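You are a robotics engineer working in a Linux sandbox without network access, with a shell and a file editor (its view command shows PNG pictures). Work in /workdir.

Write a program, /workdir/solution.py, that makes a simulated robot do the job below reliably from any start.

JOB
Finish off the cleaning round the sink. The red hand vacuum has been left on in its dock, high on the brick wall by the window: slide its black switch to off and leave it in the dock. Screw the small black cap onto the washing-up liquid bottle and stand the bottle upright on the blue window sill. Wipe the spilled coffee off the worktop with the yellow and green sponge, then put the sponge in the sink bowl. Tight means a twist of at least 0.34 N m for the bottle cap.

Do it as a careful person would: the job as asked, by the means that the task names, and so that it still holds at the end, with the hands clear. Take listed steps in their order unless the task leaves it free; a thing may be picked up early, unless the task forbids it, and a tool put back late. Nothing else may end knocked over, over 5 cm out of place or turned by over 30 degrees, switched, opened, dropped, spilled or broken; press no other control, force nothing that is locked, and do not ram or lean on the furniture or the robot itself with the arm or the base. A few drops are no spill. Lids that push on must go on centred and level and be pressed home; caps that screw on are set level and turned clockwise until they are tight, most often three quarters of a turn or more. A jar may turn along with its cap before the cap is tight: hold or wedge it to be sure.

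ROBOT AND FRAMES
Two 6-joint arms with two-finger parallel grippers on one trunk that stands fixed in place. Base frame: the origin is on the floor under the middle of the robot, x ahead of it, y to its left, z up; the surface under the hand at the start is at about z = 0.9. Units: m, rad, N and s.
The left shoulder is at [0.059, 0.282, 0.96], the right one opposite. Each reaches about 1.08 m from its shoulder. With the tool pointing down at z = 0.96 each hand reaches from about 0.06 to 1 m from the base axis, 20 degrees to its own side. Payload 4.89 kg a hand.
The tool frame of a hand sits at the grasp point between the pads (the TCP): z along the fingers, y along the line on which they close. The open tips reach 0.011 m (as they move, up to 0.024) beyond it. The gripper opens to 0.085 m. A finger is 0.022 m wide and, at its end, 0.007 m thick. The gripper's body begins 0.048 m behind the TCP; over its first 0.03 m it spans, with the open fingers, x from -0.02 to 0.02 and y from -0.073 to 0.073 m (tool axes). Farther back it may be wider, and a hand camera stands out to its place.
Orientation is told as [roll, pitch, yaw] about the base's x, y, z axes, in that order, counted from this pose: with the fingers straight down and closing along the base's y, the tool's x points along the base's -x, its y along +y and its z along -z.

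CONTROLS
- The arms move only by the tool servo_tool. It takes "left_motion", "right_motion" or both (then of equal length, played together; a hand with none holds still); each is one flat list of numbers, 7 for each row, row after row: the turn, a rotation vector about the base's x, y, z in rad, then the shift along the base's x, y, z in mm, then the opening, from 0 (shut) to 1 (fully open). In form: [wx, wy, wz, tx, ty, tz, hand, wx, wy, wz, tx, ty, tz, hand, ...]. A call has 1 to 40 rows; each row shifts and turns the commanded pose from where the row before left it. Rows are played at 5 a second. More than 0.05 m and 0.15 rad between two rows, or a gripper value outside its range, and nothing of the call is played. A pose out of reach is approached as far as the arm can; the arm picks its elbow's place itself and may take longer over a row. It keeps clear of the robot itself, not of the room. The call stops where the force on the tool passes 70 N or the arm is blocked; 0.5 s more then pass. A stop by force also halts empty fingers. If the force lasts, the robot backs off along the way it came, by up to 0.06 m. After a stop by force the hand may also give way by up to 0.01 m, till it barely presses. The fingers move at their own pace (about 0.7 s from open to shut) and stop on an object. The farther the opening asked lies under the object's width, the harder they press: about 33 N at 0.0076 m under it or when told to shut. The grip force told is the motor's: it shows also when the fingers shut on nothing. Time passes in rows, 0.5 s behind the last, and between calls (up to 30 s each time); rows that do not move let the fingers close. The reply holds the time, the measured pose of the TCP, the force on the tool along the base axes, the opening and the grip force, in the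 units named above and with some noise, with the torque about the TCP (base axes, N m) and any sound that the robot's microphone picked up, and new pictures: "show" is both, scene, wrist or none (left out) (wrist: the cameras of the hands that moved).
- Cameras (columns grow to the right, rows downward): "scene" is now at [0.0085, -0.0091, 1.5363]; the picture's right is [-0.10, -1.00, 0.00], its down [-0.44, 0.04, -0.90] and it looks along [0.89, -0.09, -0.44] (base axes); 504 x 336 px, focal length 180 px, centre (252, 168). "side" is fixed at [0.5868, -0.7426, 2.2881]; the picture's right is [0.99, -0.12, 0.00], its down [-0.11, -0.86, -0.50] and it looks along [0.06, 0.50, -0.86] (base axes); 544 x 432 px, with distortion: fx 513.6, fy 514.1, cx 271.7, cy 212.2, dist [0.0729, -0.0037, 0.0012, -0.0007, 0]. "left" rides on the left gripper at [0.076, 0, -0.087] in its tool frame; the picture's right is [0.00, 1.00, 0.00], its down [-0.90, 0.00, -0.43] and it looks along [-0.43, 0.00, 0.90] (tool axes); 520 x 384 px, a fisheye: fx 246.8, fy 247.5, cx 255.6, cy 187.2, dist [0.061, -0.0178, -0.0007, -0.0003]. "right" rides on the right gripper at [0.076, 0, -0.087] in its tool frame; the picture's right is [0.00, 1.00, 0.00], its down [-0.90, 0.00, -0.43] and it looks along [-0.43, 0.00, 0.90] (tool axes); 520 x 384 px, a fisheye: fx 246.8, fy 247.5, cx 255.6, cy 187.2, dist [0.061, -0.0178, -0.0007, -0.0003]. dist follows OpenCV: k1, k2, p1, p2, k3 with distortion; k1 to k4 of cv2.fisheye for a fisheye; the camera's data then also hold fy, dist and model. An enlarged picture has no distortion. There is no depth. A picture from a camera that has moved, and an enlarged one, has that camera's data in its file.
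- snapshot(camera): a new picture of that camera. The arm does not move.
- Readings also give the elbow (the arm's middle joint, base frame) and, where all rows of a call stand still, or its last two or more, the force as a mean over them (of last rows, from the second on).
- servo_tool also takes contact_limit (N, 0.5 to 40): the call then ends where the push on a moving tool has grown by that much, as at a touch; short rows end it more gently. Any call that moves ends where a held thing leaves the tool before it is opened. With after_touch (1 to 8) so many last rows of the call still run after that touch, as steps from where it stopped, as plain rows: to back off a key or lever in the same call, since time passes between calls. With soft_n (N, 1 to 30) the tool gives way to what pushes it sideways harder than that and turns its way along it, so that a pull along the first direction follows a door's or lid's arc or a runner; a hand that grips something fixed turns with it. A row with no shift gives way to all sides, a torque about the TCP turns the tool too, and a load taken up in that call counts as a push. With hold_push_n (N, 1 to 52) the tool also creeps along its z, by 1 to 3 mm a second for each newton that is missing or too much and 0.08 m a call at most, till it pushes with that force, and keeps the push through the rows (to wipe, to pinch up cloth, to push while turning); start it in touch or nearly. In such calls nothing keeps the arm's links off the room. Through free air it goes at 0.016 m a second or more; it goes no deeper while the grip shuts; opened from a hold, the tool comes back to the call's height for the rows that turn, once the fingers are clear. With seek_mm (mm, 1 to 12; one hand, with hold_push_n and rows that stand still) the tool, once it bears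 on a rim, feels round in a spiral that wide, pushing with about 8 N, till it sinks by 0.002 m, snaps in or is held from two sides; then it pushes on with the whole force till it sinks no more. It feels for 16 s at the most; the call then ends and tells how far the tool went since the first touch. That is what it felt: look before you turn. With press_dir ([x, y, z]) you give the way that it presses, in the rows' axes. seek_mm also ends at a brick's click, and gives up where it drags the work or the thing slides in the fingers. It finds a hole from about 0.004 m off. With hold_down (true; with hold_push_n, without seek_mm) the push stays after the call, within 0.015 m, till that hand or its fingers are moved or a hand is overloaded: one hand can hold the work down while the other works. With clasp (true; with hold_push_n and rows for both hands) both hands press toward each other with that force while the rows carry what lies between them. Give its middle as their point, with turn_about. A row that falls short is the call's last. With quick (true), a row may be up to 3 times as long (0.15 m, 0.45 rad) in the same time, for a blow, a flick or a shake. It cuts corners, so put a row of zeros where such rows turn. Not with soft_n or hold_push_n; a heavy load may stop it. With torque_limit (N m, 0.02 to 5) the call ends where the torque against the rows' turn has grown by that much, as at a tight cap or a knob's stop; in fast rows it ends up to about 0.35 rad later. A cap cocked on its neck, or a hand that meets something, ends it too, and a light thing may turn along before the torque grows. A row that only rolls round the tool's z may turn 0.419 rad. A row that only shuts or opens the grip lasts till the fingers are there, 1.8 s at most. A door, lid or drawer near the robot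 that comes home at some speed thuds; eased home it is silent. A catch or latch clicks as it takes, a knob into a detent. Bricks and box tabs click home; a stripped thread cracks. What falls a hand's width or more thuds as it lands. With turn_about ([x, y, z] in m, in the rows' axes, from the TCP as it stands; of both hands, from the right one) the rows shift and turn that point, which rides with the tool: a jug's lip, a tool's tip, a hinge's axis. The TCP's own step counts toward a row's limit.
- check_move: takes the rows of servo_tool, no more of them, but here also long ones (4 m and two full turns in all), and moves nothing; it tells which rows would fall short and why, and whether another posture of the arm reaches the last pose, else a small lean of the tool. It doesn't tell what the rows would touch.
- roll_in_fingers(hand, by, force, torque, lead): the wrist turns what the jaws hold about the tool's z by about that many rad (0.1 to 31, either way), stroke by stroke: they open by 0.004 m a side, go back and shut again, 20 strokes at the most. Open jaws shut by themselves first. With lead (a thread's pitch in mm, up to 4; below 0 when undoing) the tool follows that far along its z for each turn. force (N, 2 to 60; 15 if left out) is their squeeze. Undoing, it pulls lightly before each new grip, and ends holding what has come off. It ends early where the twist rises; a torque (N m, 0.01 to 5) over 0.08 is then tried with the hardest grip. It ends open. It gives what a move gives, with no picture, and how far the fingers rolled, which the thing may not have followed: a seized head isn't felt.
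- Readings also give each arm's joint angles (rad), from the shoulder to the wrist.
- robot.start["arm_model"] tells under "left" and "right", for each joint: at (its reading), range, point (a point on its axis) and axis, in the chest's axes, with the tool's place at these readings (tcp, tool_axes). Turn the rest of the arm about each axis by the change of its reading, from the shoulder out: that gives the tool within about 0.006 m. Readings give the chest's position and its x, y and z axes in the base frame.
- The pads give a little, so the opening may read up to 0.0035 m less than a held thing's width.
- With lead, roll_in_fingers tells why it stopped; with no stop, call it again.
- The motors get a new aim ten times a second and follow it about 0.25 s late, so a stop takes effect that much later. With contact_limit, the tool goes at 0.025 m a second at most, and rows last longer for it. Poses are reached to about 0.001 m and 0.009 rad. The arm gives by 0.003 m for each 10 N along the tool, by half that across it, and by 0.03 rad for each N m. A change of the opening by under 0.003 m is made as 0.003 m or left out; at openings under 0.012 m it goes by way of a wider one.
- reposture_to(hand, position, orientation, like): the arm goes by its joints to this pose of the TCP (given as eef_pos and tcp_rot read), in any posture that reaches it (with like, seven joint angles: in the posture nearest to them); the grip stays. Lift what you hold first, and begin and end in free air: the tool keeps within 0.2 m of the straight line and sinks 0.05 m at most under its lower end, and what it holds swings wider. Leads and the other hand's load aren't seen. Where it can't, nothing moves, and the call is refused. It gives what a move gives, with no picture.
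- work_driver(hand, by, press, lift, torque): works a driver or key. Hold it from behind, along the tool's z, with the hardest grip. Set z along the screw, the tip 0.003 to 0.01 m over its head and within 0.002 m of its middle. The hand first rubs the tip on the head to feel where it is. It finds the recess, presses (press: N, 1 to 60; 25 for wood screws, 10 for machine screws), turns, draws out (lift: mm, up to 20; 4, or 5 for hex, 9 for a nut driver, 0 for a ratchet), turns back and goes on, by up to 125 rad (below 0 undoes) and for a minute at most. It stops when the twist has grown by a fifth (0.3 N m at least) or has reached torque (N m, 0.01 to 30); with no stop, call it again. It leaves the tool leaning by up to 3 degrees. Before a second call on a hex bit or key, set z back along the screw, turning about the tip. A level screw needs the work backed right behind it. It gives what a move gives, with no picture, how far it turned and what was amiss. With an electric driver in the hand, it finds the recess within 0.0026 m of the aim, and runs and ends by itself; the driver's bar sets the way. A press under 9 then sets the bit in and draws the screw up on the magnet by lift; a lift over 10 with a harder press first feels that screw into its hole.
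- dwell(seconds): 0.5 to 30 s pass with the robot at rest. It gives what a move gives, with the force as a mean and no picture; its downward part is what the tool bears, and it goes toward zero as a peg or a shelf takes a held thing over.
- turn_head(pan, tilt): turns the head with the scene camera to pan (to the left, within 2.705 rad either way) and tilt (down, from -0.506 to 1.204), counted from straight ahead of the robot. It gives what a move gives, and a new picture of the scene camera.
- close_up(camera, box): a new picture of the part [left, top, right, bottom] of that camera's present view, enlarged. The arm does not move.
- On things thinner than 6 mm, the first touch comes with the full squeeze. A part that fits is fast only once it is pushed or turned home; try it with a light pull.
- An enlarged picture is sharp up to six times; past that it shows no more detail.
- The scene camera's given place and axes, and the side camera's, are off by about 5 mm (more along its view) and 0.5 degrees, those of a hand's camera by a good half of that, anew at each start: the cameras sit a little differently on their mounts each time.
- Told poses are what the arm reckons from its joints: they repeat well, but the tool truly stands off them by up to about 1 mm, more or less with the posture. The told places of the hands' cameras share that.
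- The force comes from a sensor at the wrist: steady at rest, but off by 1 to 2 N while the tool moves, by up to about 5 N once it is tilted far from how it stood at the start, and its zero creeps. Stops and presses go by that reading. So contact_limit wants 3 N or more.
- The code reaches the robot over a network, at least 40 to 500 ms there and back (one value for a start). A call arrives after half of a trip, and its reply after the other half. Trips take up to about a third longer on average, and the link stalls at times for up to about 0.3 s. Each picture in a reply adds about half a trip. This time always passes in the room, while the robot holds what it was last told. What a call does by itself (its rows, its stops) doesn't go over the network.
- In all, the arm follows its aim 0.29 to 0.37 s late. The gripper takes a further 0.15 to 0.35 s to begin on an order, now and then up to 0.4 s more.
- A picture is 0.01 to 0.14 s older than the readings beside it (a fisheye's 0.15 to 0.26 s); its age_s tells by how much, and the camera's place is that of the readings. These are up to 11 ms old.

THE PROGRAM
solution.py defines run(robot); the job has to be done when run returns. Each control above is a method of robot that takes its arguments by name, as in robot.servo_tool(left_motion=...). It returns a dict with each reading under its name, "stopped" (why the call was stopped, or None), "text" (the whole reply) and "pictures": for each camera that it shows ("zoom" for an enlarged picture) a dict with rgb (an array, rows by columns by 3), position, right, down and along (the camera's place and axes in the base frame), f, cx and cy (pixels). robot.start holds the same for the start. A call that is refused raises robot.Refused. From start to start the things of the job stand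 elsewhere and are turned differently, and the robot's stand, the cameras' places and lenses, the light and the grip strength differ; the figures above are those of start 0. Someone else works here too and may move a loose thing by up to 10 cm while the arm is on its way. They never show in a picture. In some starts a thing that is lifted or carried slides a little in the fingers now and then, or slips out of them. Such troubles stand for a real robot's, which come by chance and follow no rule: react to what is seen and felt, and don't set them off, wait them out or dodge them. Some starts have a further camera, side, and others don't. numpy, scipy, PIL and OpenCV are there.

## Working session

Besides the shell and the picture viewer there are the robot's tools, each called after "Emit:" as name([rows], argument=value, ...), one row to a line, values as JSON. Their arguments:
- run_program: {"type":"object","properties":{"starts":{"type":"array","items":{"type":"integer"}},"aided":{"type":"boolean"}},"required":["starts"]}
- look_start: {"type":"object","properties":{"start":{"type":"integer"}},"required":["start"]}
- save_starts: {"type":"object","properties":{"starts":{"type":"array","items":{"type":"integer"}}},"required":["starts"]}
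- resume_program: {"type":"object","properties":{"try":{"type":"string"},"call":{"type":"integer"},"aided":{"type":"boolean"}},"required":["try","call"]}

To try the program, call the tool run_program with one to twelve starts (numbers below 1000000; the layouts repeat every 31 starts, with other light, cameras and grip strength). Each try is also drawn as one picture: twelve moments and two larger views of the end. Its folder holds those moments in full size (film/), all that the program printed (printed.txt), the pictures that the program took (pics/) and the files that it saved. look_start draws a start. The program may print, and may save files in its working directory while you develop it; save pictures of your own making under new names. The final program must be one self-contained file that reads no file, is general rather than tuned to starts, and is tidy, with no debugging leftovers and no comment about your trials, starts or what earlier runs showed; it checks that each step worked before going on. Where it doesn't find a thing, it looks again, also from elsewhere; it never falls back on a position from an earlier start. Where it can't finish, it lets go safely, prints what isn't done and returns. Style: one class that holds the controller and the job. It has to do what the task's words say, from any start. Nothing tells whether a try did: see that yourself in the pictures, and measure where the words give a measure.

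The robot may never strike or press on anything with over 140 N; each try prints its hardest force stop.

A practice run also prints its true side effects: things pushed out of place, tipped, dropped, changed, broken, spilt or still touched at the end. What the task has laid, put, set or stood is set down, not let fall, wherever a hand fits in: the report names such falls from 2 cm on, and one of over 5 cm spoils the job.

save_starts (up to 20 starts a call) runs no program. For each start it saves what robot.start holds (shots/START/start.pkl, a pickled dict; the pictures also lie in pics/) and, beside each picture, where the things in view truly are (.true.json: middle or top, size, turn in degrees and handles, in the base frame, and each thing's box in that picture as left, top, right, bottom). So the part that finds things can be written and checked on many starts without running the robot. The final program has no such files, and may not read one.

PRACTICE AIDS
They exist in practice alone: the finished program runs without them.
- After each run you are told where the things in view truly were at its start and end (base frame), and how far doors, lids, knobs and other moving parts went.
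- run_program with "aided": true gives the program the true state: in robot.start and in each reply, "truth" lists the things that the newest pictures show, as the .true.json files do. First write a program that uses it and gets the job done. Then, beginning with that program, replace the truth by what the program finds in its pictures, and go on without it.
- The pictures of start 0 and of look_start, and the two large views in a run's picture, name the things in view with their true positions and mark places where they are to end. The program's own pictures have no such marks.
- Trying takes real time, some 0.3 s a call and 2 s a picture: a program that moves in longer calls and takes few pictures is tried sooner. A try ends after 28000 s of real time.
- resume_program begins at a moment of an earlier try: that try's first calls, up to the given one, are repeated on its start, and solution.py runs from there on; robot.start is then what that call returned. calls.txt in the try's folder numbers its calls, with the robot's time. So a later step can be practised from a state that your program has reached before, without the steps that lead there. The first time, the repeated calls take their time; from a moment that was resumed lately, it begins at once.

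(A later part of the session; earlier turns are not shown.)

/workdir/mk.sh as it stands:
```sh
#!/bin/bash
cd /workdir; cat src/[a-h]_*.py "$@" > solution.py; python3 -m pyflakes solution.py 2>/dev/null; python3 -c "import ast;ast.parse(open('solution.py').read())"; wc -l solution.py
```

Emit:
run_program(starts=[11,21,22,8143,10,132])

```text
start 11: the program ran to its end; ended at 362 s after 180 calls; force stops 0; side effects: none; picture: runs/027_start11/film.png
truly, at the start (base frame, m): vacuum switch middle [0.809, -0.492, 1.683], slid to 0.009 (shut 0.0, open 0.009); washing-up liquid bottle middle [0.586, 0.098, 0.985], turned 19.0 degrees; window sill top [0.974, 0.0, 0.93], turned -90.0 degrees; sponge middle [0.672, -0.474, 0.916]; sink bowl top [0.631, -0.171, 0.74], turned -90.0 degrees; bottle cap middle [0.53, 0.29, 0.907], turned -90.0 degrees; roll of freezer bags middle [0.743, 0.503, 1.255], turned -90.0 degrees; roll of bin bags middle [0.743, 0.552, 1.257], turned -90.0 degrees; ice cube bag box middle [0.742, 0.552, 1.295], turned 0.0 degrees; tap spout middle [0.762, -0.017, 1.148], turned to 0.0 degrees (shut -15.0, open 95.0); washing soda box middle [0.685, 0.634, 1.298], turned -90.0 degrees; waste knob middle [0.468, 0.029, 0.908], turned to -0.0 degrees (shut 0.0, open 70.0); tap lever middle [0.784, -0.057, 1.012], turned to 0.0 degrees (shut 0.0, open 30.0); soap pump middle [0.896, 0.446, 1.134], slid to -0.0 (shut 0.0, open 0.013); pack of sponge cloths middle [0.747, 0.561, 1.483], turned -90.0 degrees; right stop valve middle [0.845, 0.534, 1.064], turned to 360.0 degrees (shut 0.0, open 360.0)
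truly, at the end (base frame, m): vacuum switch middle [0.811, -0.492, 1.674], slid to 0.0001 (shut 0.0, open 0.009); washing-up liquid bottle middle [0.975, 0.204, 1.018], turned 5.0 degrees; window sill top [0.974, 0.0, 0.93], turned -90.0 degrees; sponge middle [0.603, -0.226, 0.756]; sink bowl top [0.631, -0.171, 0.74], turned -90.0 degrees; tap spout middle [0.762, -0.017, 1.148], turned to 0.0 degrees (shut -15.0, open 95.0); roll of freezer bags middle [0.743, 0.503, 1.255], turned -90.0 degrees; waste knob middle [0.468, 0.029, 0.908], turned to -0.0 degrees (shut 0.0, open 70.0); roll of bin bags middle [0.743, 0.552, 1.257], turned -90.0 degrees; ice cube bag box middle [0.742, 0.552, 1.295], turned 0.0 degrees; tap lever middle [0.784, -0.057, 1.012], turned to 0.0 degrees (shut 0.0, open 30.0); soap pump middle [0.896, 0.446, 1.134], slid to -0.0 (shut 0.0, open 0.013); tap temperature collar middle [0.784, -0.04, 0.963], turned to -0.0 degrees (shut -30.0, open 45.0); capsule lid middle [0.727, -0.732, 1.113], turned to -0.0 degrees (shut 0.0, open 95.0); bottle cap middle [0.975, 0.204, 1.1], turned 102.0 degrees
truly, parts that move: vacuum switch slides from 0 (shut) to 9 (open) mm: 9 at the start, 0.1 to 9 on the way, 0.1 at the end; tap spout turns from -15 (shut) to 95 (open) degrees: 0 at the start, 0 to 0 on the way, 0 at the end; waste knob turns from 0 (shut) to 70 (open) degrees: -0 at the start, -0 to -0 on the way, -0 at the end; tap lever turns from 0 (shut) to 30 (open) degrees: 0 at the start, 0 to 0 on the way, 0 at the end; soap pump slides from 0 (shut) to 13 (open) mm: -0 at the start, -0 to -0 on the way, -0 at the end; right stop valve turns from 0 (shut) to 360 (open) degrees: 360 at the start, 360 to 360 on the way, 360 at the end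; tap temperature collar turns from -30 (shut) to 45 (open) degrees: -0 at the start, -0 to -0 on the way, -0 at the end; capsule lid turns from 0 (shut) to 95 (open) degrees: -0 at the start, -0 to -0 on the way, -0 at the end
#175 t=362 END

start 21: the program ran to its end; ended at 329 s after 172 calls; force stops 0; side effects: none; picture: runs/027_start21/film.png
truly, at the start (base frame, m): vacuum switch middle [0.809, -0.442, 1.683], slid to 0.009 (shut 0.0, open 0.009); washing-up liquid bottle middle [0.605, 0.184, 0.985], turned 79.0 degrees; window sill top [0.974, 0.05, 0.93], turned -90.0 degrees; sponge middle [0.711, -0.378, 0.916]; sink bowl top [0.631, -0.121, 0.74], turned -90.0 degrees; bottle cap middle [0.53, 0.34, 0.907], turned -90.0 degrees; roll of freezer bags middle [0.743, 0.553, 1.255], turned -90.0 degrees; tap spout middle [0.762, 0.033, 1.148], turned to 0.0 degrees (shut -15.0, open 95.0); waste knob middle [0.468, 0.079, 0.908], turned to -0.0 degrees (shut 0.0, open 70.0); roll of bin bags middle [0.743, 0.602, 1.257], turned -90.0 degrees; ice cube bag box middle [0.742, 0.602, 1.295], turned 0.0 degrees; washing soda box middle [0.685, 0.684, 1.298], turned -90.0 degrees; tap lever middle [0.784, -0.007, 1.012], turned to 0.0 degrees (shut 0.0, open 30.0); soap pump middle [0.896, 0.496, 1.134], slid to -0.0 (shut 0.0, open 0.013)
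truly, at the end (base frame, m): vacuum switch middle [0.807, -0.442, 1.674], slid to -0.0 (shut 0.0, open 0.009); washing-up liquid bottle middle [0.975, 0.259, 1.018], turned -5.0 degrees; window sill top [0.974, 0.05, 0.93], turned -90.0 degrees; sponge middle [0.603, -0.17, 0.756]; sink bowl top [0.631, -0.121, 0.74], turned -90.0 degrees; tap spout middle [0.762, 0.033, 1.148], turned to 0.0 degrees (shut -15.0, open 95.0); roll of freezer bags middle [0.743, 0.553, 1.255], turned -90.0 degrees; roll of bin bags middle [0.743, 0.602, 1.257], turned -90.0 degrees; ice cube bag box middle [0.742, 0.602, 1.295], turned 0.0 degrees; waste knob middle [0.468, 0.079, 0.908], turned to -0.0 degrees (shut 0.0, open 70.0); tap lever middle [0.784, -0.007, 1.012], turned to 0.0 degrees (shut 0.0, open 30.0); soap pump middle [0.896, 0.496, 1.134], slid to -0.0 (shut 0.0, open 0.013); washing soda box middle [0.685, 0.684, 1.298], turned -90.0 degrees; tap temperature collar middle [0.784, 0.01, 0.963], turned to -0.0 degrees (shut -30.0, open 45.0); bottle cap middle [0.975, 0.259, 1.1], turned 98.0 degrees
truly, parts that move: vacuum switch slides from 0 (shut) to 9 (open) mm: 9 at the start, -0 to 9 on the way, -0 at the end; tap spout turns from -15 (shut) to 95 (open) degrees: 0 at the start, 0 to 0 on the way, 0 at the end; waste knob turns from 0 (shut) to 70 (open) degrees: -0 at the start, -0 to -0 on the way, -0 at the end; tap lever turns from 0 (shut) to 30 (open) degrees: 0 at the start, 0 to 0 on the way, 0 at the end; soap pump slides from 0 (shut) to 13 (open) mm: -0 at the start, -0 to -0 on the way, -0 at the end; tap temperature collar turns from -30 (shut) to 45 (open) degrees: -0 at the start, -0 to -0 on the way, -0 at the end; waste pin slides from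 0 (shut) to 11 (open) mm: -0 at the start, -0 to -0 on the way, -0 at the end; right stop valve turns from 0 (shut) to 360 (open) degrees: 360 at the start, 360 to 360 on the way, 360 at the end
#170 t=329 END

start 22: the program ran to its end; ended at 326 s after 171 calls; force stops 0; side effects: none; picture: runs/027_start22/film.png
truly, at the start (base frame, m): vacuum switch middle [0.809, -0.442, 1.683], slid to 0.009 (shut 0.0, open 0.009); washing-up liquid bottle middle [0.512, 0.195, 0.985], turned 122.0 degrees; window sill top [0.974, 0.05, 0.93], turned -90.0 degrees; sponge middle [0.71, -0.397, 0.916]; sink bowl top [0.631, -0.121, 0.74], turned -90.0 degrees; bottle cap middle [0.53, 0.34, 0.907], turned -90.0 degrees; roll of freezer bags middle [0.743, 0.553, 1.255], turned -90.0 degrees; tap spout middle [0.762, 0.033, 1.148], turned to 0.0 degrees (shut -15.0, open 95.0); waste knob middle [0.468, 0.079, 0.908], turned to -0.0 degrees (shut 0.0, open 70.0); roll of bin bags middle [0.743, 0.602, 1.257], turned -90.0 degrees; ice cube bag box middle [0.742, 0.602, 1.295], turned 0.0 degrees; washing soda box middle [0.685, 0.684, 1.298], turned -90.0 degrees; tap lever middle [0.784, -0.007, 1.012], turned to 0.0 degrees (shut 0.0, open 30.0); soap pump middle [0.896, 0.496, 1.134], slid to -0.0 (shut 0.0, open 0.013)
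truly, at the end (base frame, m): vacuum switch middle [0.811, -0.442, 1.674], slid to -0.0 (shut 0.0, open 0.009); washing-up liquid bottle middle [0.971, 0.257, 1.018], turned -174.0 degrees; window sill top [0.974, 0.05, 0.93], turned -90.0 degrees; sponge middle [0.597, -0.173, 0.756]; sink bowl top [0.631, -0.121, 0.74], turned -90.0 degrees; tap spout middle [0.762, 0.033, 1.148], turned to 0.0 degrees (shut -15.0, open 95.0); roll of freezer bags middle [0.743, 0.553, 1.255], turned -90.0 degrees; waste knob middle [0.468, 0.079, 0.908], turned to -0.0 degrees (shut 0.0, open 70.0); roll of bin bags middle [0.743, 0.602, 1.257], turned -90.0 degrees; ice cube bag box middle [0.742, 0.602, 1.295], turned 0.0 degrees; tap lever middle [0.784, -0.007, 1.012], turned to 0.0 degrees (shut 0.0, open 30.0); soap pump middle [0.896, 0.496, 1.134], slid to -0.0 (shut 0.0, open 0.013); tap temperature collar middle [0.784, 0.01, 0.963], turned to -0.0 degrees (shut -30.0, open 45.0)
truly, parts that move: vacuum switch slides from 0 (shut) to 9 (open) mm: 9 at the start, -0 to 9 on the way, -0 at the end; tap spout turns from -15 (shut) to 95 (open) degrees: 0 at the start, 0 to 0 on the way, 0 at the end; waste knob turns from 0 (shut) to 70 (open) degrees: -0 at the start, -0 to -0 on the way, -0 at the end; tap lever turns from 0 (shut) to 30 (open) degrees: 0 at the start, 0 to 0 on the way, 0 at the end; soap pump slides from 0 (shut) to 13 (open) mm: -0 at the start, -0 to -0 on the way, -0 at the end; tap temperature collar turns from -30 (shut) to 45 (open) degrees: -0 at the start, -0 to -0 on the way, -0 at the end; waste pin slides from 0 (shut) to 11 (open) mm: -0 at the start, -0 to -0 on the way, -0 at the end; right stop valve turns from 0 (shut) to 360 (open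) degrees: 360 at the start, 360 to 360 on the way, 360 at the end
#168 t=326 END

start 8143: the program ran to its end; ended at 323 s after 168 calls; force stops 0; side effects: none; picture: runs/027_start8143/film.png
truly, at the start (base frame, m): vacuum switch middle [0.809, -0.442, 1.683], slid to 0.009 (shut 0.0, open 0.009); washing-up liquid bottle middle [0.605, 0.184, 0.985], turned 79.0 degrees; window sill top [0.974, 0.05, 0.93], turned -90.0 degrees; sponge middle [0.711, -0.378, 0.916]; sink bowl top [0.631, -0.121, 0.74], turned -90.0 degrees; bottle cap middle [0.53, 0.34, 0.907], turned -90.0 degrees; roll of freezer bags middle [0.743, 0.553, 1.255], turned -90.0 degrees; tap spout middle [0.762, 0.033, 1.148], turned to 0.0 degrees (shut -15.0, open 95.0); waste knob middle [0.468, 0.079, 0.908], turned to -0.0 degrees (shut 0.0, open 70.0); roll of bin bags middle [0.743, 0.602, 1.257], turned -90.0 degrees; ice cube bag box middle [0.742, 0.602, 1.295], turned 0.0 degrees; washing soda box middle [0.685, 0.684, 1.298], turned -90.0 degrees; tap lever middle [0.784, -0.007, 1.012], turned to 0.0 degrees (shut 0.0, open 30.0); soap pump middle [0.896, 0.496, 1.134], slid to -0.0 (shut 0.0, open 0.013)
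truly, at the end (base frame, m): vacuum switch middle [0.811, -0.442, 1.674], slid to -0.0 (shut 0.0, open 0.009); washing-up liquid bottle middle [0.971, 0.252, 1.018], turned -5.0 degrees; window sill top [0.974, 0.05, 0.93], turned -90.0 degrees; sponge middle [0.601, -0.176, 0.756]; sink bowl top [0.631, -0.121, 0.74], turned -90.0 degrees; tap spout middle [0.762, 0.033, 1.148], turned to 0.0 degrees (shut -15.0, open 95.0); roll of freezer bags middle [0.743, 0.553, 1.255], turned -90.0 degrees; waste knob middle [0.468, 0.079, 0.908], turned to -0.0 degrees (shut 0.0, open 70.0); roll of bin bags middle [0.743, 0.602, 1.257], turned -90.0 degrees; ice cube bag box middle [0.742, 0.602, 1.295], turned 0.0 degrees; tap lever middle [0.784, -0.007, 1.012], turned to 0.0 degrees (shut 0.0, open 30.0); soap pump middle [0.896, 0.496, 1.134], slid to -0.0 (shut 0.0, open 0.013); tap temperature collar middle [0.784, 0.01, 0.963], turned to -0.0 degrees (shut -30.0, open 45.0); capsule lid middle [0.727, -0.682, 1.113], turned to -0.0 degrees (shut 0.0, open 95.0); bottle cap middle [0.971, 0.252, 1.1], turned 98.0 degrees
truly, parts that move: vacuum switch slides from 0 (shut) to 9 (open) mm: 9 at the start, -0 to 9 on the way, -0 at the end; tap spout turns from -15 (shut) to 95 (open) degrees: 0 at the start, 0 to 0 on the way, 0 at the end; waste knob turns from 0 (shut) to 70 (open) degrees: -0 at the start, -0 to -0 on the way, -0 at the end; tap lever turns from 0 (shut) to 30 (open) degrees: 0 at the start, 0 to 0 on the way, 0 at the end; soap pump slides from 0 (shut) to 13 (open) mm: -0 at the start, -0 to -0 on the way, -0 at the end; tap temperature collar turns from -30 (shut) to 45 (open) degrees: -0 at the start, -0 to -0 on the way, -0 at the end; capsule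 lid turns from 0 (shut) to 95 (open) degrees: -0 at the start, -0 to -0 on the way, -0 at the end; waste pin slides from 0 (shut) to 11 (open) mm: -0 at the start, -0 to -0 on the way, -0 at the end
#166 t=323 END

start 10: the program ran to its end; ended at 309 s after 171 calls; force stops 0; side effects: none; picture: runs/027_start10/film.png
truly, at the start (base frame, m): vacuum switch middle [0.809, -0.442, 1.683], slid to 0.009 (shut 0.0, open 0.009); washing-up liquid bottle middle [0.521, 0.186, 0.985], turned -107.0 degrees; window sill top [0.974, 0.05, 0.93], turned -90.0 degrees; sponge middle [0.75, -0.39, 0.916]; sink bowl top [0.631, -0.121, 0.74], turned -90.0 degrees; bottle cap middle [0.53, 0.34, 0.907], turned -90.0 degrees; roll of freezer bags middle [0.743, 0.553, 1.255], turned -90.0 degrees; tap spout middle [0.762, 0.033, 1.148], turned to 0.0 degrees (shut -15.0, open 95.0); waste knob middle [0.468, 0.079, 0.908], turned to -0.0 degrees (shut 0.0, open 70.0); roll of bin bags middle [0.743, 0.602, 1.257], turned -90.0 degrees; ice cube bag box middle [0.742, 0.602, 1.295], turned 0.0 degrees; washing soda box middle [0.685, 0.684, 1.298], turned -90.0 degrees; tap lever middle [0.784, -0.007, 1.012], turned to 0.0 degrees (shut 0.0, open 30.0); soap pump middle [0.896, 0.496, 1.134], slid to -0.0 (shut 0.0, open 0.013)
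truly, at the end (base frame, m): vacuum switch middle [0.809, -0.442, 1.674], slid to -0.0 (shut 0.0, open 0.009); washing-up liquid bottle middle [0.977, 0.264, 1.018], turned 174.0 degrees; window sill top [0.974, 0.05, 0.93], turned -90.0 degrees; sponge middle [0.602, -0.166, 0.756]; sink bowl top [0.631, -0.121, 0.74], turned -90.0 degrees; tap spout middle [0.762, 0.033, 1.148], turned to 0.0 degrees (shut -15.0, open 95.0); roll of freezer bags middle [0.743, 0.553, 1.255], turned -90.0 degrees; roll of bin bags middle [0.743, 0.602, 1.257], turned -90.0 degrees; ice cube bag box middle [0.742, 0.602, 1.295], turned 0.0 degrees; waste knob middle [0.468, 0.079, 0.908], turned to -0.0 degrees (shut 0.0, open 70.0); soap pump middle [0.896, 0.496, 1.134], slid to -0.0 (shut 0.0, open 0.013); tap lever middle [0.784, -0.007, 1.012], turned to 0.0 degrees (shut 0.0, open 30.0); washing soda box middle [0.685, 0.684, 1.298], turned -90.0 degrees; bottle cap middle [0.977, 0.264, 1.1], turned 106.0 degrees; tap temperature collar middle [0.784, 0.01, 0.963], turned to -0.0 degrees (shut -30.0, open 45.0)
truly, parts that move: vacuum switch slides from 0 (shut) to 9 (open) mm: 9 at the start, -0 to 9 on the way, -0 at the end; tap spout turns from -15 (shut) to 95 (open) degrees: 0 at the start, 0 to 0 on the way, 0 at the end; waste knob turns from 0 (shut) to 70 (open) degrees: -0 at the start, -0 to -0 on the way, -0 at the end; tap lever turns from 0 (shut) to 30 (open) degrees: 0 at the start, 0 to 0 on the way, 0 at the end; soap pump slides from 0 (shut) to 13 (open) mm: -0 at the start, -0 to -0 on the way, -0 at the end; tap temperature collar turns from -30 (shut) to 45 (open) degrees: -0 at the start, -0 to -0 on the way, -0 at the end; waste pin slides from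 0 (shut) to 11 (open) mm: -0 at the start, -0 to -0 on the way, -0 at the end; right stop valve turns from 0 (shut) to 360 (open) degrees: 360 at the start, 360 to 360 on the way, 360 at the end
#169 t=309 END

start 132: the program ran to its end; ended at 370 s after 174 calls; force stops 0; side effects: none; picture: runs/027_start132/film.png
truly, at the start (base frame, m): vacuum switch middle [0.809, -0.442, 1.683], slid to 0.009 (shut 0.0, open 0.009); washing-up liquid bottle middle [0.548, 0.131, 0.985], turned 95.0 degrees; window sill top [0.974, 0.05, 0.93], turned -90.0 degrees; sponge middle [0.709, -0.433, 0.916]; sink bowl top [0.631, -0.121, 0.74], turned -90.0 degrees; roll of sandwich bags middle [0.718, 0.518, 1.242], turned -90.0 degrees; bottle cap middle [0.53, 0.34, 0.907], turned -90.0 degrees; roll of freezer bags middle [0.743, 0.553, 1.255], turned -90.0 degrees; tap spout middle [0.762, 0.033, 1.148], turned to 0.0 degrees (shut -15.0, open 95.0); waste knob middle [0.468, 0.079, 0.908], turned to -0.0 degrees (shut 0.0, open 70.0); roll of bin bags middle [0.743, 0.602, 1.257], turned -90.0 degrees; ice cube bag box middle [0.742, 0.602, 1.295], turned 0.0 degrees; washing soda box middle [0.685, 0.684, 1.298], turned -90.0 degrees; tap lever middle [0.784, -0.007, 1.012], turned to 0.0 degrees (shut 0.0, open 30.0); soap pump middle [0.896, 0.496, 1.134], slid to -0.0 (shut 0.0, open 0.013)
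truly, at the end (base frame, m): vacuum switch middle [0.81, -0.442, 1.674], slid to -0.0 (shut 0.0, open 0.009); washing-up liquid bottle middle [0.974, 0.259, 1.018], turned -1.0 degrees; window sill top [0.974, 0.05, 0.93], turned -90.0 degrees; sponge middle [0.605, -0.171, 0.756]; sink bowl top [0.631, -0.121, 0.74], turned -90.0 degrees; tap spout middle [0.762, 0.033, 1.148], turned to 0.0 degrees (shut -15.0, open 95.0); roll of freezer bags middle [0.743, 0.553, 1.255], turned -90.0 degrees; roll of bin bags middle [0.743, 0.602, 1.257], turned -90.0 degrees; ice cube bag box middle [0.742, 0.602, 1.295], turned 0.0 degrees; waste knob middle [0.468, 0.079, 0.908], turned to -0.0 degrees (shut 0.0, open 70.0); tap lever middle [0.784, -0.007, 1.012], turned to 0.0 degrees (shut 0.0, open 30.0); soap pump middle [0.896, 0.496, 1.134], slid to -0.0 (shut 0.0, open 0.013); bottle cap middle [0.974, 0.259, 1.1], turned 98.0 degrees; tap temperature collar middle [0.784, 0.01, 0.963], turned to -0.0 degrees (shut -30.0, open 45.0); washing soda box middle [0.685, 0.684, 1.298], turned -90.0 degrees
truly, parts that move: vacuum switch slides from 0 (shut) to 9 (open) mm: 9 at the start, -0 to 9 on the way, -0 at the end; tap spout turns from -15 (shut) to 95 (open) degrees: 0 at the start, 0 to 0 on the way, 0 at the end; waste knob turns from 0 (shut) to 70 (open) degrees: -0 at the start, -0 to -0 on the way, -0 at the end; tap lever turns from 0 (shut) to 30 (open) degrees: 0 at the start, 0 to 0 on the way, 0 at the end; soap pump slides from 0 (shut) to 13 (open) mm: -0 at the start, -0 to -0 on the way, -0 at the end; tap temperature collar turns from -30 (shut) to 45 (open) degrees: -0 at the start, -0 to -0 on the way, -0 at the end; waste pin slides from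 0 (shut) to 11 (open) mm: -0 at the start, -0 to -0 on the way, -0 at the end; right stop valve turns from 0 (shut) to 360 (open) degrees: 360 at the start, 360 to 360 on the way, 360 at the end
#170 t=369 END
```

```bash
cd /workdir && python3 sm.py 027; ./mk.sh && wc -l solution.py && sed -n 1,330p solution.py
```

```text
027_start10 td [1.101] tw 16 [0.03, 0.4, 0.49] z 1.0846 hold [0.0416] carry [0.0852] [[0.3337, 1.0158]] cof ['(1387,)', '(0,)'] wipe [0.9386] bowl [0.7777] TR 0
027_start11 td [1.1011] tw 16 [0.03, 0.43, 0.51] z 1.085 hold [0.0415] carry [0.0853] [[0.3335, 1.0194]] cof ['(1324,)', '(0,)'] wipe [0.9378] bowl [0.7785] TR 0
027_start132 td [1.0871] tw 16 [0.02, 0.41, 0.5] z 1.0843 hold [0.0416] carry [0.0851] [[0.333, 1.0156]] cof ['(1355,)', '(0,)'] wipe [0.9421] bowl [0.7796] TR 0
027_start21 td [1.1002] tw 16 [0.02, 0.4, 0.49] z 1.0841 hold [0.0416] carry [0.0848] [[0.3338, 1.0161]] cof ['(1351,)', '(0,)'] wipe [0.939] bowl [0.7775] TR 0
027_start22 td [1.1012] tw 16 [0.0, 0.41, 0.49] z 1.0848 hold [0.0417] carry [0.085] [[0.3335, 1.0169]] cof ['(1349,)', '(0,)'] wipe [0.9392] bowl [0.7797] TR 0
027_start8143 td [1.1001] tw 16 [0.05, 0.44, 0.51] z 1.0834 hold [0.0421] carry [0.085] [[0.3331, 1.0266]] cof ['(1317,)', '(0,)'] wipe [0.9356] bowl [0.7755] TR 0
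1146 solution.py
1146 solution.py
"""Finishes the cleaning round the sink.

The vacuum is switched off, the bottle capped and stood on the sill, the coffee wiped up and the sponge put in the bowl.
"""
import cv2
import numpy as np
from scipy.spatial.transform import Rotation

LEFT, RIGHT = 'left', 'right'
DOWN = np.diag([-1.0, 1.0, -1.0])
UP = np.array([0.0, 0.0, 1.0])
STILL = (np.zeros(3), np.zeros(3))
GREEN = np.float32([-0.6, 1.0, -0.4])

# The fitted kitchen, in the room frame: its origin is on the floor under the middle of the steel sink, x points to the
# window and y to the left. The robot finds this frame in its pictures before it moves.
WORKTOP, DRAINBOARD, SILL, BOWL_FLOOR = 0.900, 0.897, 0.930, 0.740
SINK_HALF = (0.219, 0.388)
DRAINBOARD_MIDDLE = np.array([0.0, 0.215, DRAINBOARD])
RIGHT_WORKTOP = np.array([-0.045, -0.53, WORKTOP])
BOWL_SPOT = np.array([-0.031, -0.222, BOWL_FLOOR])
SILL_SPOTS = [np.array([0.339, y, SILL]) for y in (0.208, 0.18, 0.24)]
DOCK = np.array([0.176, -0.49, 1.70])
WASTE_KNOB, TAP_FOOT = np.array([-0.163, 0.027, WORKTOP]), np.array([0.153, 0.035, WORKTOP])
FITTINGS = [(WASTE_KNOB, 0.018), (TAP_FOOT, 0.03)]

# What the arms keep off, as boxes: middle (x, y), half sizes (x, y), heading, bottom, top.
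FURNITURE = (
    ((0.220, 0.850), (0.200, 0.397), 0, 1.215, 2.00),    # wall cabinet
    ((0.270, 0.650), (0.045, 0.250), 0, 0.900, 1.22),    # hand soap and pipes
    ((0.480, 0.000), (0.100, 1.200), 0, 0.900, 2.00),    # window and wall
    ((0.153, 0.035), (0.020, 0.020), 0, 0.900, 1.20),    # tap
    ((0.153, -0.020), (0.022, 0.052), 0, 0.940, 1.05),   # tap lever
    ((0.116, -0.058), (0.110, 0.015), 69, 1.130, 1.20),  # tap spout
    ((-0.163, 0.027), (0.018, 0.018), 0, 0.900, 0.92),   # waste knob
    ((0.280, -0.488), (0.048, 0.062), 0, 0.900, 1.17),   # wooden block
    ((0.236, -0.639), (0.065, 0.065), 0, 0.900, 1.24),   # kitchen roll
    ((0.057, -0.688), (0.043, 0.043), -47, 0.900, 0.95),  # cup stand
    ((0.173, -0.812), (0.135, 0.050), -47, 0.900, 1.14),  # coffee machine
    ((0.065, -0.700), (0.050, 0.035), -47, 1.020, 1.14),  # its head
    ((-0.118, -0.958), (0.500, 0.150), 17, 1.410, 2.00),  # shelf
    ((0.260, -0.490), (0.110, 0.070), 0, 1.490, 2.00),   # vacuum
)

# The things of the job. Heights are counted from a thing's foot.
BOTTLE_PROFILE = ((0.003, 0.034), (0.120, 0.034), (0.140, 0.025), (0.153, 0.013))
BOTTLE_FLATNESS, CAPPED_HEIGHT = 0.62, 0.180
COLLAR_HEIGHT, COLLAR_RADIUS = 0.155, 0.0130
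CAP_RADIUS, CAP_HEIGHT = 0.0145, 0.020
SPONGE_HALF, SPONGE_HEIGHT = (0.045, 0.030), 0.032

# How they are handled. Poses are x, y, z, yaw and tilt.
FINGERTIP = 0.023                                    # how far the tips of nearly shut fingers reach beyond the TCP
NECK_HEIGHT, BODY_GRIP, CAP_GRIP = 0.161, 0.086, 0.028
SPONGE_GRIP = 0.3                                    # an opening that squashes the sponge a little
TIGHT = 0.45                                         # N m, safely more than the 0.34 asked for
POINTING = (-5, 102)                                 # square to the handle of the vacuum
SCREW_YAWS = (140, -140)                             # the wrist's stroke
CAP_YAWS = (30, 60, 0, 90, -30, 120, -60)
WORK_SPOTS = [(np.array([x, y, DRAINBOARD]), yaw) for yaw in (20, 50) for x, y in
              ((-0.01, 0.138), (0.03, 0.13), (-0.06, 0.11), (-0.11, 0.11), (0.04, 0.20), (0.04, 0.28), (-0.12, 0.26))]
WORK_SPOT = WORK_SPOTS[0][0]
UNDER_DOCK = np.array([-0.13, -0.35, 1.45, 0, 60])
REST = {LEFT: np.array([-0.08, 0.21, 1.25, 0, 5]), RIGHT: np.array([-0.13, -0.36, 1.23, 0, 0])}
LOOKOUTS = {LEFT: np.array([[-0.08, 0.21, 1.25, 0, 5], [-0.04, 0.24, 1.25, 0, 18], [-0.06, 0.10, 1.25, 0, 0],
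                            [-0.12, 0.33, 1.25, 0, 0], [-0.19, 0.18, 1.25, 0, -10]]),
            RIGHT: np.array([[-0.10, -0.50, 1.20, 0, 0], [-0.04, -0.50, 1.20, 0, 12], [0.00, -0.48, 1.20, 0, 25],
                             [-0.16, -0.55, 1.22, 0, -10]])}
SILL_LOOKOUTS = np.array([[0.0, 0.22, 1.23, 0, 30], [0.05, 0.26, 1.20, -10, 35]])


# Geometry

def heading(angle):
    """The level unit vector at this angle (degrees) from x."""
    return np.array([np.cos(np.radians(angle)), np.sin(np.radians(angle)), 0.0])


def about_z(angle):
    return Rotation.from_euler('z', angle, degrees=True).as_matrix()


def fold(angle, middle=0.0):
    """The same undirected axis, as an angle within 90 degrees of middle."""
    return (angle - middle + 90) % 180 - 90 + middle


def at_height(point, z):
    return np.array([point[0], point[1], z])


def gap(a, b):
    """The level distance between two points."""
    return float(np.hypot(a[0] - b[0], a[1] - b[1]))


def tool(yaw=0.0, tilt=0.0):
    """Tool axes with the fingers tilted from straight down toward the heading yaw."""
    return Rotation.from_euler('ZY', [yaw, -tilt], degrees=True).as_matrix() @ DOWN


def pose_at(position, yaw=0.0, tilt=0.0):
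    """A hand's pose as five numbers: the place of its TCP, then yaw and tilt as for tool."""
    return np.r_[position, yaw, tilt]


def offset(pose, up=0.0, back=0.0):
    return pose + pose_at(up * UP - back * heading(pose[3]))


def rotation_vector(matrix):
    return Rotation.from_matrix(matrix).as_rotvec()


def circle(count):
    angles = np.linspace(0, 2 * np.pi, count, endpoint=False)
    return np.stack([np.cos(angles), np.sin(angles), np.zeros(count)], -1)


def level_grid(middle, half, pitch):
    """Points on the level plane through middle: rows run along x, columns along y."""
    counts = np.rint(np.broadcast_to(half, 2) / pitch).astype(int)
    x, y = np.meshgrid(*(np.arange(-n, n + 1) * pitch for n in counts), indexing='ij')
    return np.stack([x, y, np.zeros_like(x)], -1) + middle


def gap_to_line(point, start, end):
    """The level distance from a point to the straight way between start and end."""
    way = (end - start)[:2]
    share = np.clip((point - start)[:2] @ way / max(way @ way, 1e-9), 0, 1)
    return gap(point, start + share * (end - start))


def crossing(lines):
    """The point nearest to lines given by two points each, and how far it lies from the worst of them."""
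    across = [np.eye(3) - np.outer(b - a, b - a) / np.sum((b - a) ** 2) for a, b in lines]
    point = np.linalg.solve(sum(across), sum(m @ a for m, (a, _) in zip(across, lines)))
    return point, max(np.linalg.norm(m @ (point - a)) for m, (a, _) in zip(across, lines))


def on_counter(point):
    """The point of the sink's top or of the worktop that lies straight under this one."""
    return at_height(point, DRAINBOARD if (np.abs(point[:2]) < SINK_HALF).all() else WORKTOP)


def arm_chain(model, angles):
    """An arm's joint points and joint axes and its tool's place and axes at these angles, in the chest's frame."""
    turn, shift, points, spins = np.eye(3), np.zeros(3), [], []
    for point, axis, change in zip(np.array(model['point']), np.array(model['axis']), np.subtract(angles, model['at'])):
        points.append(turn @ point + shift)
        spins.append(turn @ axis)
        joint = cv2.Rodrigues(axis * change)[0]
        shift, turn = shift + turn @ (point - joint @ point), turn @ joint
    return np.array(points), np.array(spins), turn @ model['tcp'] + shift, turn @ np.transpose(model['tool_axes'])


def joint_points(model, position, axes, yaw):
    """Where an arm's joints lie with its tool so placed, in the chest's frame; None if that is out of reach."""
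    angles = np.array(model['at'])
    angles[-1] += np.radians(yaw) * model['axis'][-1][2]
    for _ in range(60):
        points, spins, tcp, tool_axes = arm_chain(model, angles)
        error = np.r_[position - tcp, 0.3 * rotation_vector(axes @ tool_axes.T)]
        if np.linalg.norm(error) < 0.001:
            return points
        slopes = np.c_[np.cross(spins, tcp - points), 0.3 * spins]
        step = np.linalg.solve(slopes @ slopes.T + 1e-4 * np.eye(len(angles)), slopes @ error)
        angles = np.clip(angles + step * min(1, 0.3 / np.abs(step).max()), *np.transpose(model['range']))
    return None


def link_balls(joints):
    """Balls (x, y, z, radius) that enclose an arm's forearm and wrist."""
    elbow, first, second, third = joints[3:]
    middles = np.vstack([np.linspace(elbow, first, 7), np.linspace(first, second, 3)[1:], (second + third) / 2, third])
    return np.c_[middles, np.full(len(middles), 0.058)]


def hand_balls(pose, opening):
    """Balls that enclose a hand with its camera."""
    side = 0.0425 * opening
    balls = np.array([[0, side + 0.004, 0.002, 0.013], [0, -side - 0.004, 0.002, 0.013],
                      [0, side + 0.010, -0.030, 0.016], [0, -side - 0.010, -0.030, 0.016],
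                      [0, 0.7 * side + 0.025, -0.060, 0.021], [0, -0.7 * side - 0.025, -0.060, 0.021],
                      [0, 0, -0.090, 0.042], [0, 0, -0.135, 0.043], [0, 0, -0.185, 0.048], [0, 0, -0.242, 0.060],
                      [0.080, 0, -0.100, 0.025], [-0.050, 0, -0.110, 0.025]])
    return np.c_[balls[:, :3] @ tool(*pose[3:]).T + pose[:3], balls[:, 3]]


def bottle_balls(foot):
    return np.array([[*(foot + height * UP), radius] for height, radius in
                     ((0.03, 0.036), (0.065, 0.036), (0.10, 0.036), (0.135, 0.027), (0.165, 0.016))])


def clearance(balls, others):
    """The least distance from these balls to the furniture and to the other balls."""
    others = np.reshape(others, (-1, 4))
    apart = np.linalg.norm(balls[:, None, :3] - others[:, :3], axis=-1) - balls[:, None, 3] - others[:, 3]
    least = apart.min(initial=1.0)
    for middle, half, yaw, bottom, top in FURNITURE:
        beyond = np.abs((balls[:, :3] - [*middle, (bottom + top) / 2]) @ about_z(yaw)) - [*half, (top - bottom) / 2]
        least = min(least, (np.linalg.norm(np.maximum(beyond, 0), axis=1) - balls[:, 3]).min())
    return least


# Cameras

def in_camera(view, points):
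    return (np.asarray(points, float) - view['position']) @ np.array([view['right'], view['down'], view['along']]).T


def project(view, points):
    """The pixels (column, row) at which a view shows these points."""
    local = in_camera(view, points)
    if view.get('model') == 'fisheye':
        radius = np.hypot(local[..., 0], local[..., 1]) + 1e-12
        angle = np.arctan2(radius, local[..., 2])
        scale = angle * np.polyval([*view['dist'][::-1], 1.0], angle ** 2) / radius
    else:
        scale = 1 / np.maximum(local[..., 2], 1e-6)
    return local[..., :2] * scale[..., None] * [view['f'], view.get('fy', view['f'])] + [view['cx'], view['cy']]


def clear_pixels(view, balls, opening=None):
    """A mask of the pixels that show the room: not these balls, nor a hand camera's own fingers at this opening."""
    rows, columns = np.indices(view['rgb'].shape[:2])
    down, across = (rows - view['cy']) / view['f'], np.abs(columns - view['cx']) / view['f']
    clear = np.ones(rows.shape, bool)
    if opening is not None:
        clear = (down < 0.07 + 0.05 * opening) | ((across < 0.4 * (opening - 0.3)) & (down < 0.58))
    if view.get('model') == 'fisheye':
        clear &= np.hypot(down, across) < 1.05
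    clear = clear.astype(np.uint8)
    shell = np.vstack([np.roll(circle(12) @ about_z(15), k, 1) for k in range(3)])
    for ball in balls:
        points = ball[:3] + 1.1 * ball[3] * shell
        if in_camera(view, points)[:, 2].min() > 0.01:
            cv2.fillConvexPoly(clear, cv2.convexHull(np.rint(project(view, points)).astype(np.int32)), 0)
    return clear


def read(view, image, pixels):
    """What an image made from a view holds at these pixels; NaN outside it and where the robot is in the way."""
    flat = pixels.reshape(-1, pixels.shape[-2], 2).astype(np.float32)
    values = cv2.remap(image, flat, None, cv2.INTER_LINEAR, borderMode=cv2.BORDER_REPLICATE)
    values[cv2.remap(view['clear'], flat, None, cv2.INTER_NEAREST) == 0] = np.nan
    return values.reshape(pixels.shape[:-1] + image.shape[2:])


def sample(view, image, points):
    return read(view, image, project(view, points))


def log_colour(view, blur=0.8):
    """The logarithms of red, green and blue, whose differences hardly depend on the light."""
    return np.log(cv2.GaussianBlur(view['rgb'].astype(np.float32), (0, 0), blur) + 12)


# Finding things in pictures

def find_sink(views):
    """The steel sink's middle and heading, from its edge against the wood; None if it isn't seen."""
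    pitch = 0.004
    grid = level_grid([0.65, 0.0, WORKTOP], (0.48, 0.76), pitch)
    warmth = [np.clip(sample(view, colour[..., 1] - colour[..., 2], grid), -0.02, 0.3)
              for view in views for colour in [log_colour(view)]]
    slopes = []
    for axis in (0, 1):
        slope = np.array([np.roll(w, -2, axis) - np.roll(w, 2, axis) for w in warmth])
        slopes.append(np.nansum(slope, 0) / np.maximum(np.isfinite(slope).sum(0), 1))
    along = np.linspace(-0.95, 0.95, 120)
    sides = [(np.outer(along, np.eye(2)[1 - axis]) + sign * np.eye(2)[axis]) * SINK_HALF
             for axis in (0, 1) for sign in (-1, 1)]
    normals = np.repeat([[-1, 0], [1, 0], [0, -1], [0, 1]], len(along), 0)
    reach = np.array([80, 110])
    best, found = 0.055, None
    for yaw in np.arange(-15, 15.1, 0.5):
        turn = about_z(yaw)[:2, :2]
        cells = tuple((np.rint(np.vstack(sides) @ turn.T / pitch).astype(int) + reach).T)
        score = 0
        for slope, weights in zip(slopes, (normals @ turn.T).T):
            pattern = np.zeros(2 * reach + 1, np.float32)
            np.add.at(pattern, cells, weights / len(weights))
            score = score + cv2.matchTemplate(slope.astype(np.float32), pattern, cv2.TM_CCORR)
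        score = cv2.GaussianBlur(score, (0, 0), 1.0)
        cell = np.unravel_index(np.argmax(score), score.shape)
        if score[cell] > best:
            best, found = score[cell], (at_height(grid[tuple(cell + reach)], 0.0), yaw)
    return found


def shifted(image, offset):
    """The image as read from this many cells further on."""
    return cv2.warpAffine(image, np.float32([[1, 0, offset[1]], [0, 1, offset[0]]]), image.shape[::-1],
                          flags=cv2.INTER_LINEAR | cv2.WARP_INVERSE_MAP, borderMode=cv2.BORDER_REPLICATE)


def peaks(score, count, spacing):
    """The cells of the highest local maxima."""
    score = score.astype(np.float32)
    tops = np.argwhere(score >= cv2.dilate(score, np.ones((spacing, spacing), np.uint8)))
    return [tuple(cell) for cell in tops[np.argsort(-score[tuple(tops.T)])[:count]]]


def collar_likeness(view, feet):
    """For each point of a level grid, how well the dark collar of a bottle standing there shows."""
    pitch = feet[1, 0, 0] - feet[0, 0, 0]
    grid = feet + COLLAR_HEIGHT * UP
    light = sample(view, log_colour(view, 0.5).mean(-1), grid)
    toward = view['position'] - grid.mean((0, 1))
    width = 0.0028 + 0.6 * np.linalg.norm(toward) / view['f']
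    total, weights = 0, 0
    for way in circle(36):
        inner, ring, outer = (shifted(light, way * (COLLAR_RADIUS + step) / pitch) for step in (-width, 0, width))
        weight = 1.0 if way @ toward > -0.3 * np.hypot(*toward[:2]) else 0.3
        total = total + weight * np.nan_to_num(np.tanh((np.minimum(inner, outer) - ring) / 0.4))
        weights += weight
    return cv2.GaussianBlur(total / weights, (0, 0), 0.0005 / pitch)


def cap_likeness(view, feet):
    """For each point of a level grid, how well a cap standing there shows: round all round, dark and even."""
    pitch = feet[1, 0, 0] - feet[0, 0, 0]
    toward = view['position'] - feet
    per_pixel = np.linalg.norm(toward.mean((0, 1))) / view['f']
    light = log_colour(view, max(0.6, 0.0006 / per_pixel)).mean(-1)
    low, top = sample(view, light, feet), sample(view, light, feet + CAP_HEIGHT * UP)
    slopes = [np.gradient(plane, axis=(0, 1)) for plane in (low, top)]
    slopes = [[np.nan_to_num(part / (np.hypot(*slope) + 8 * pitch)) for part in slope] for slope in slopes]
    outward = []
```

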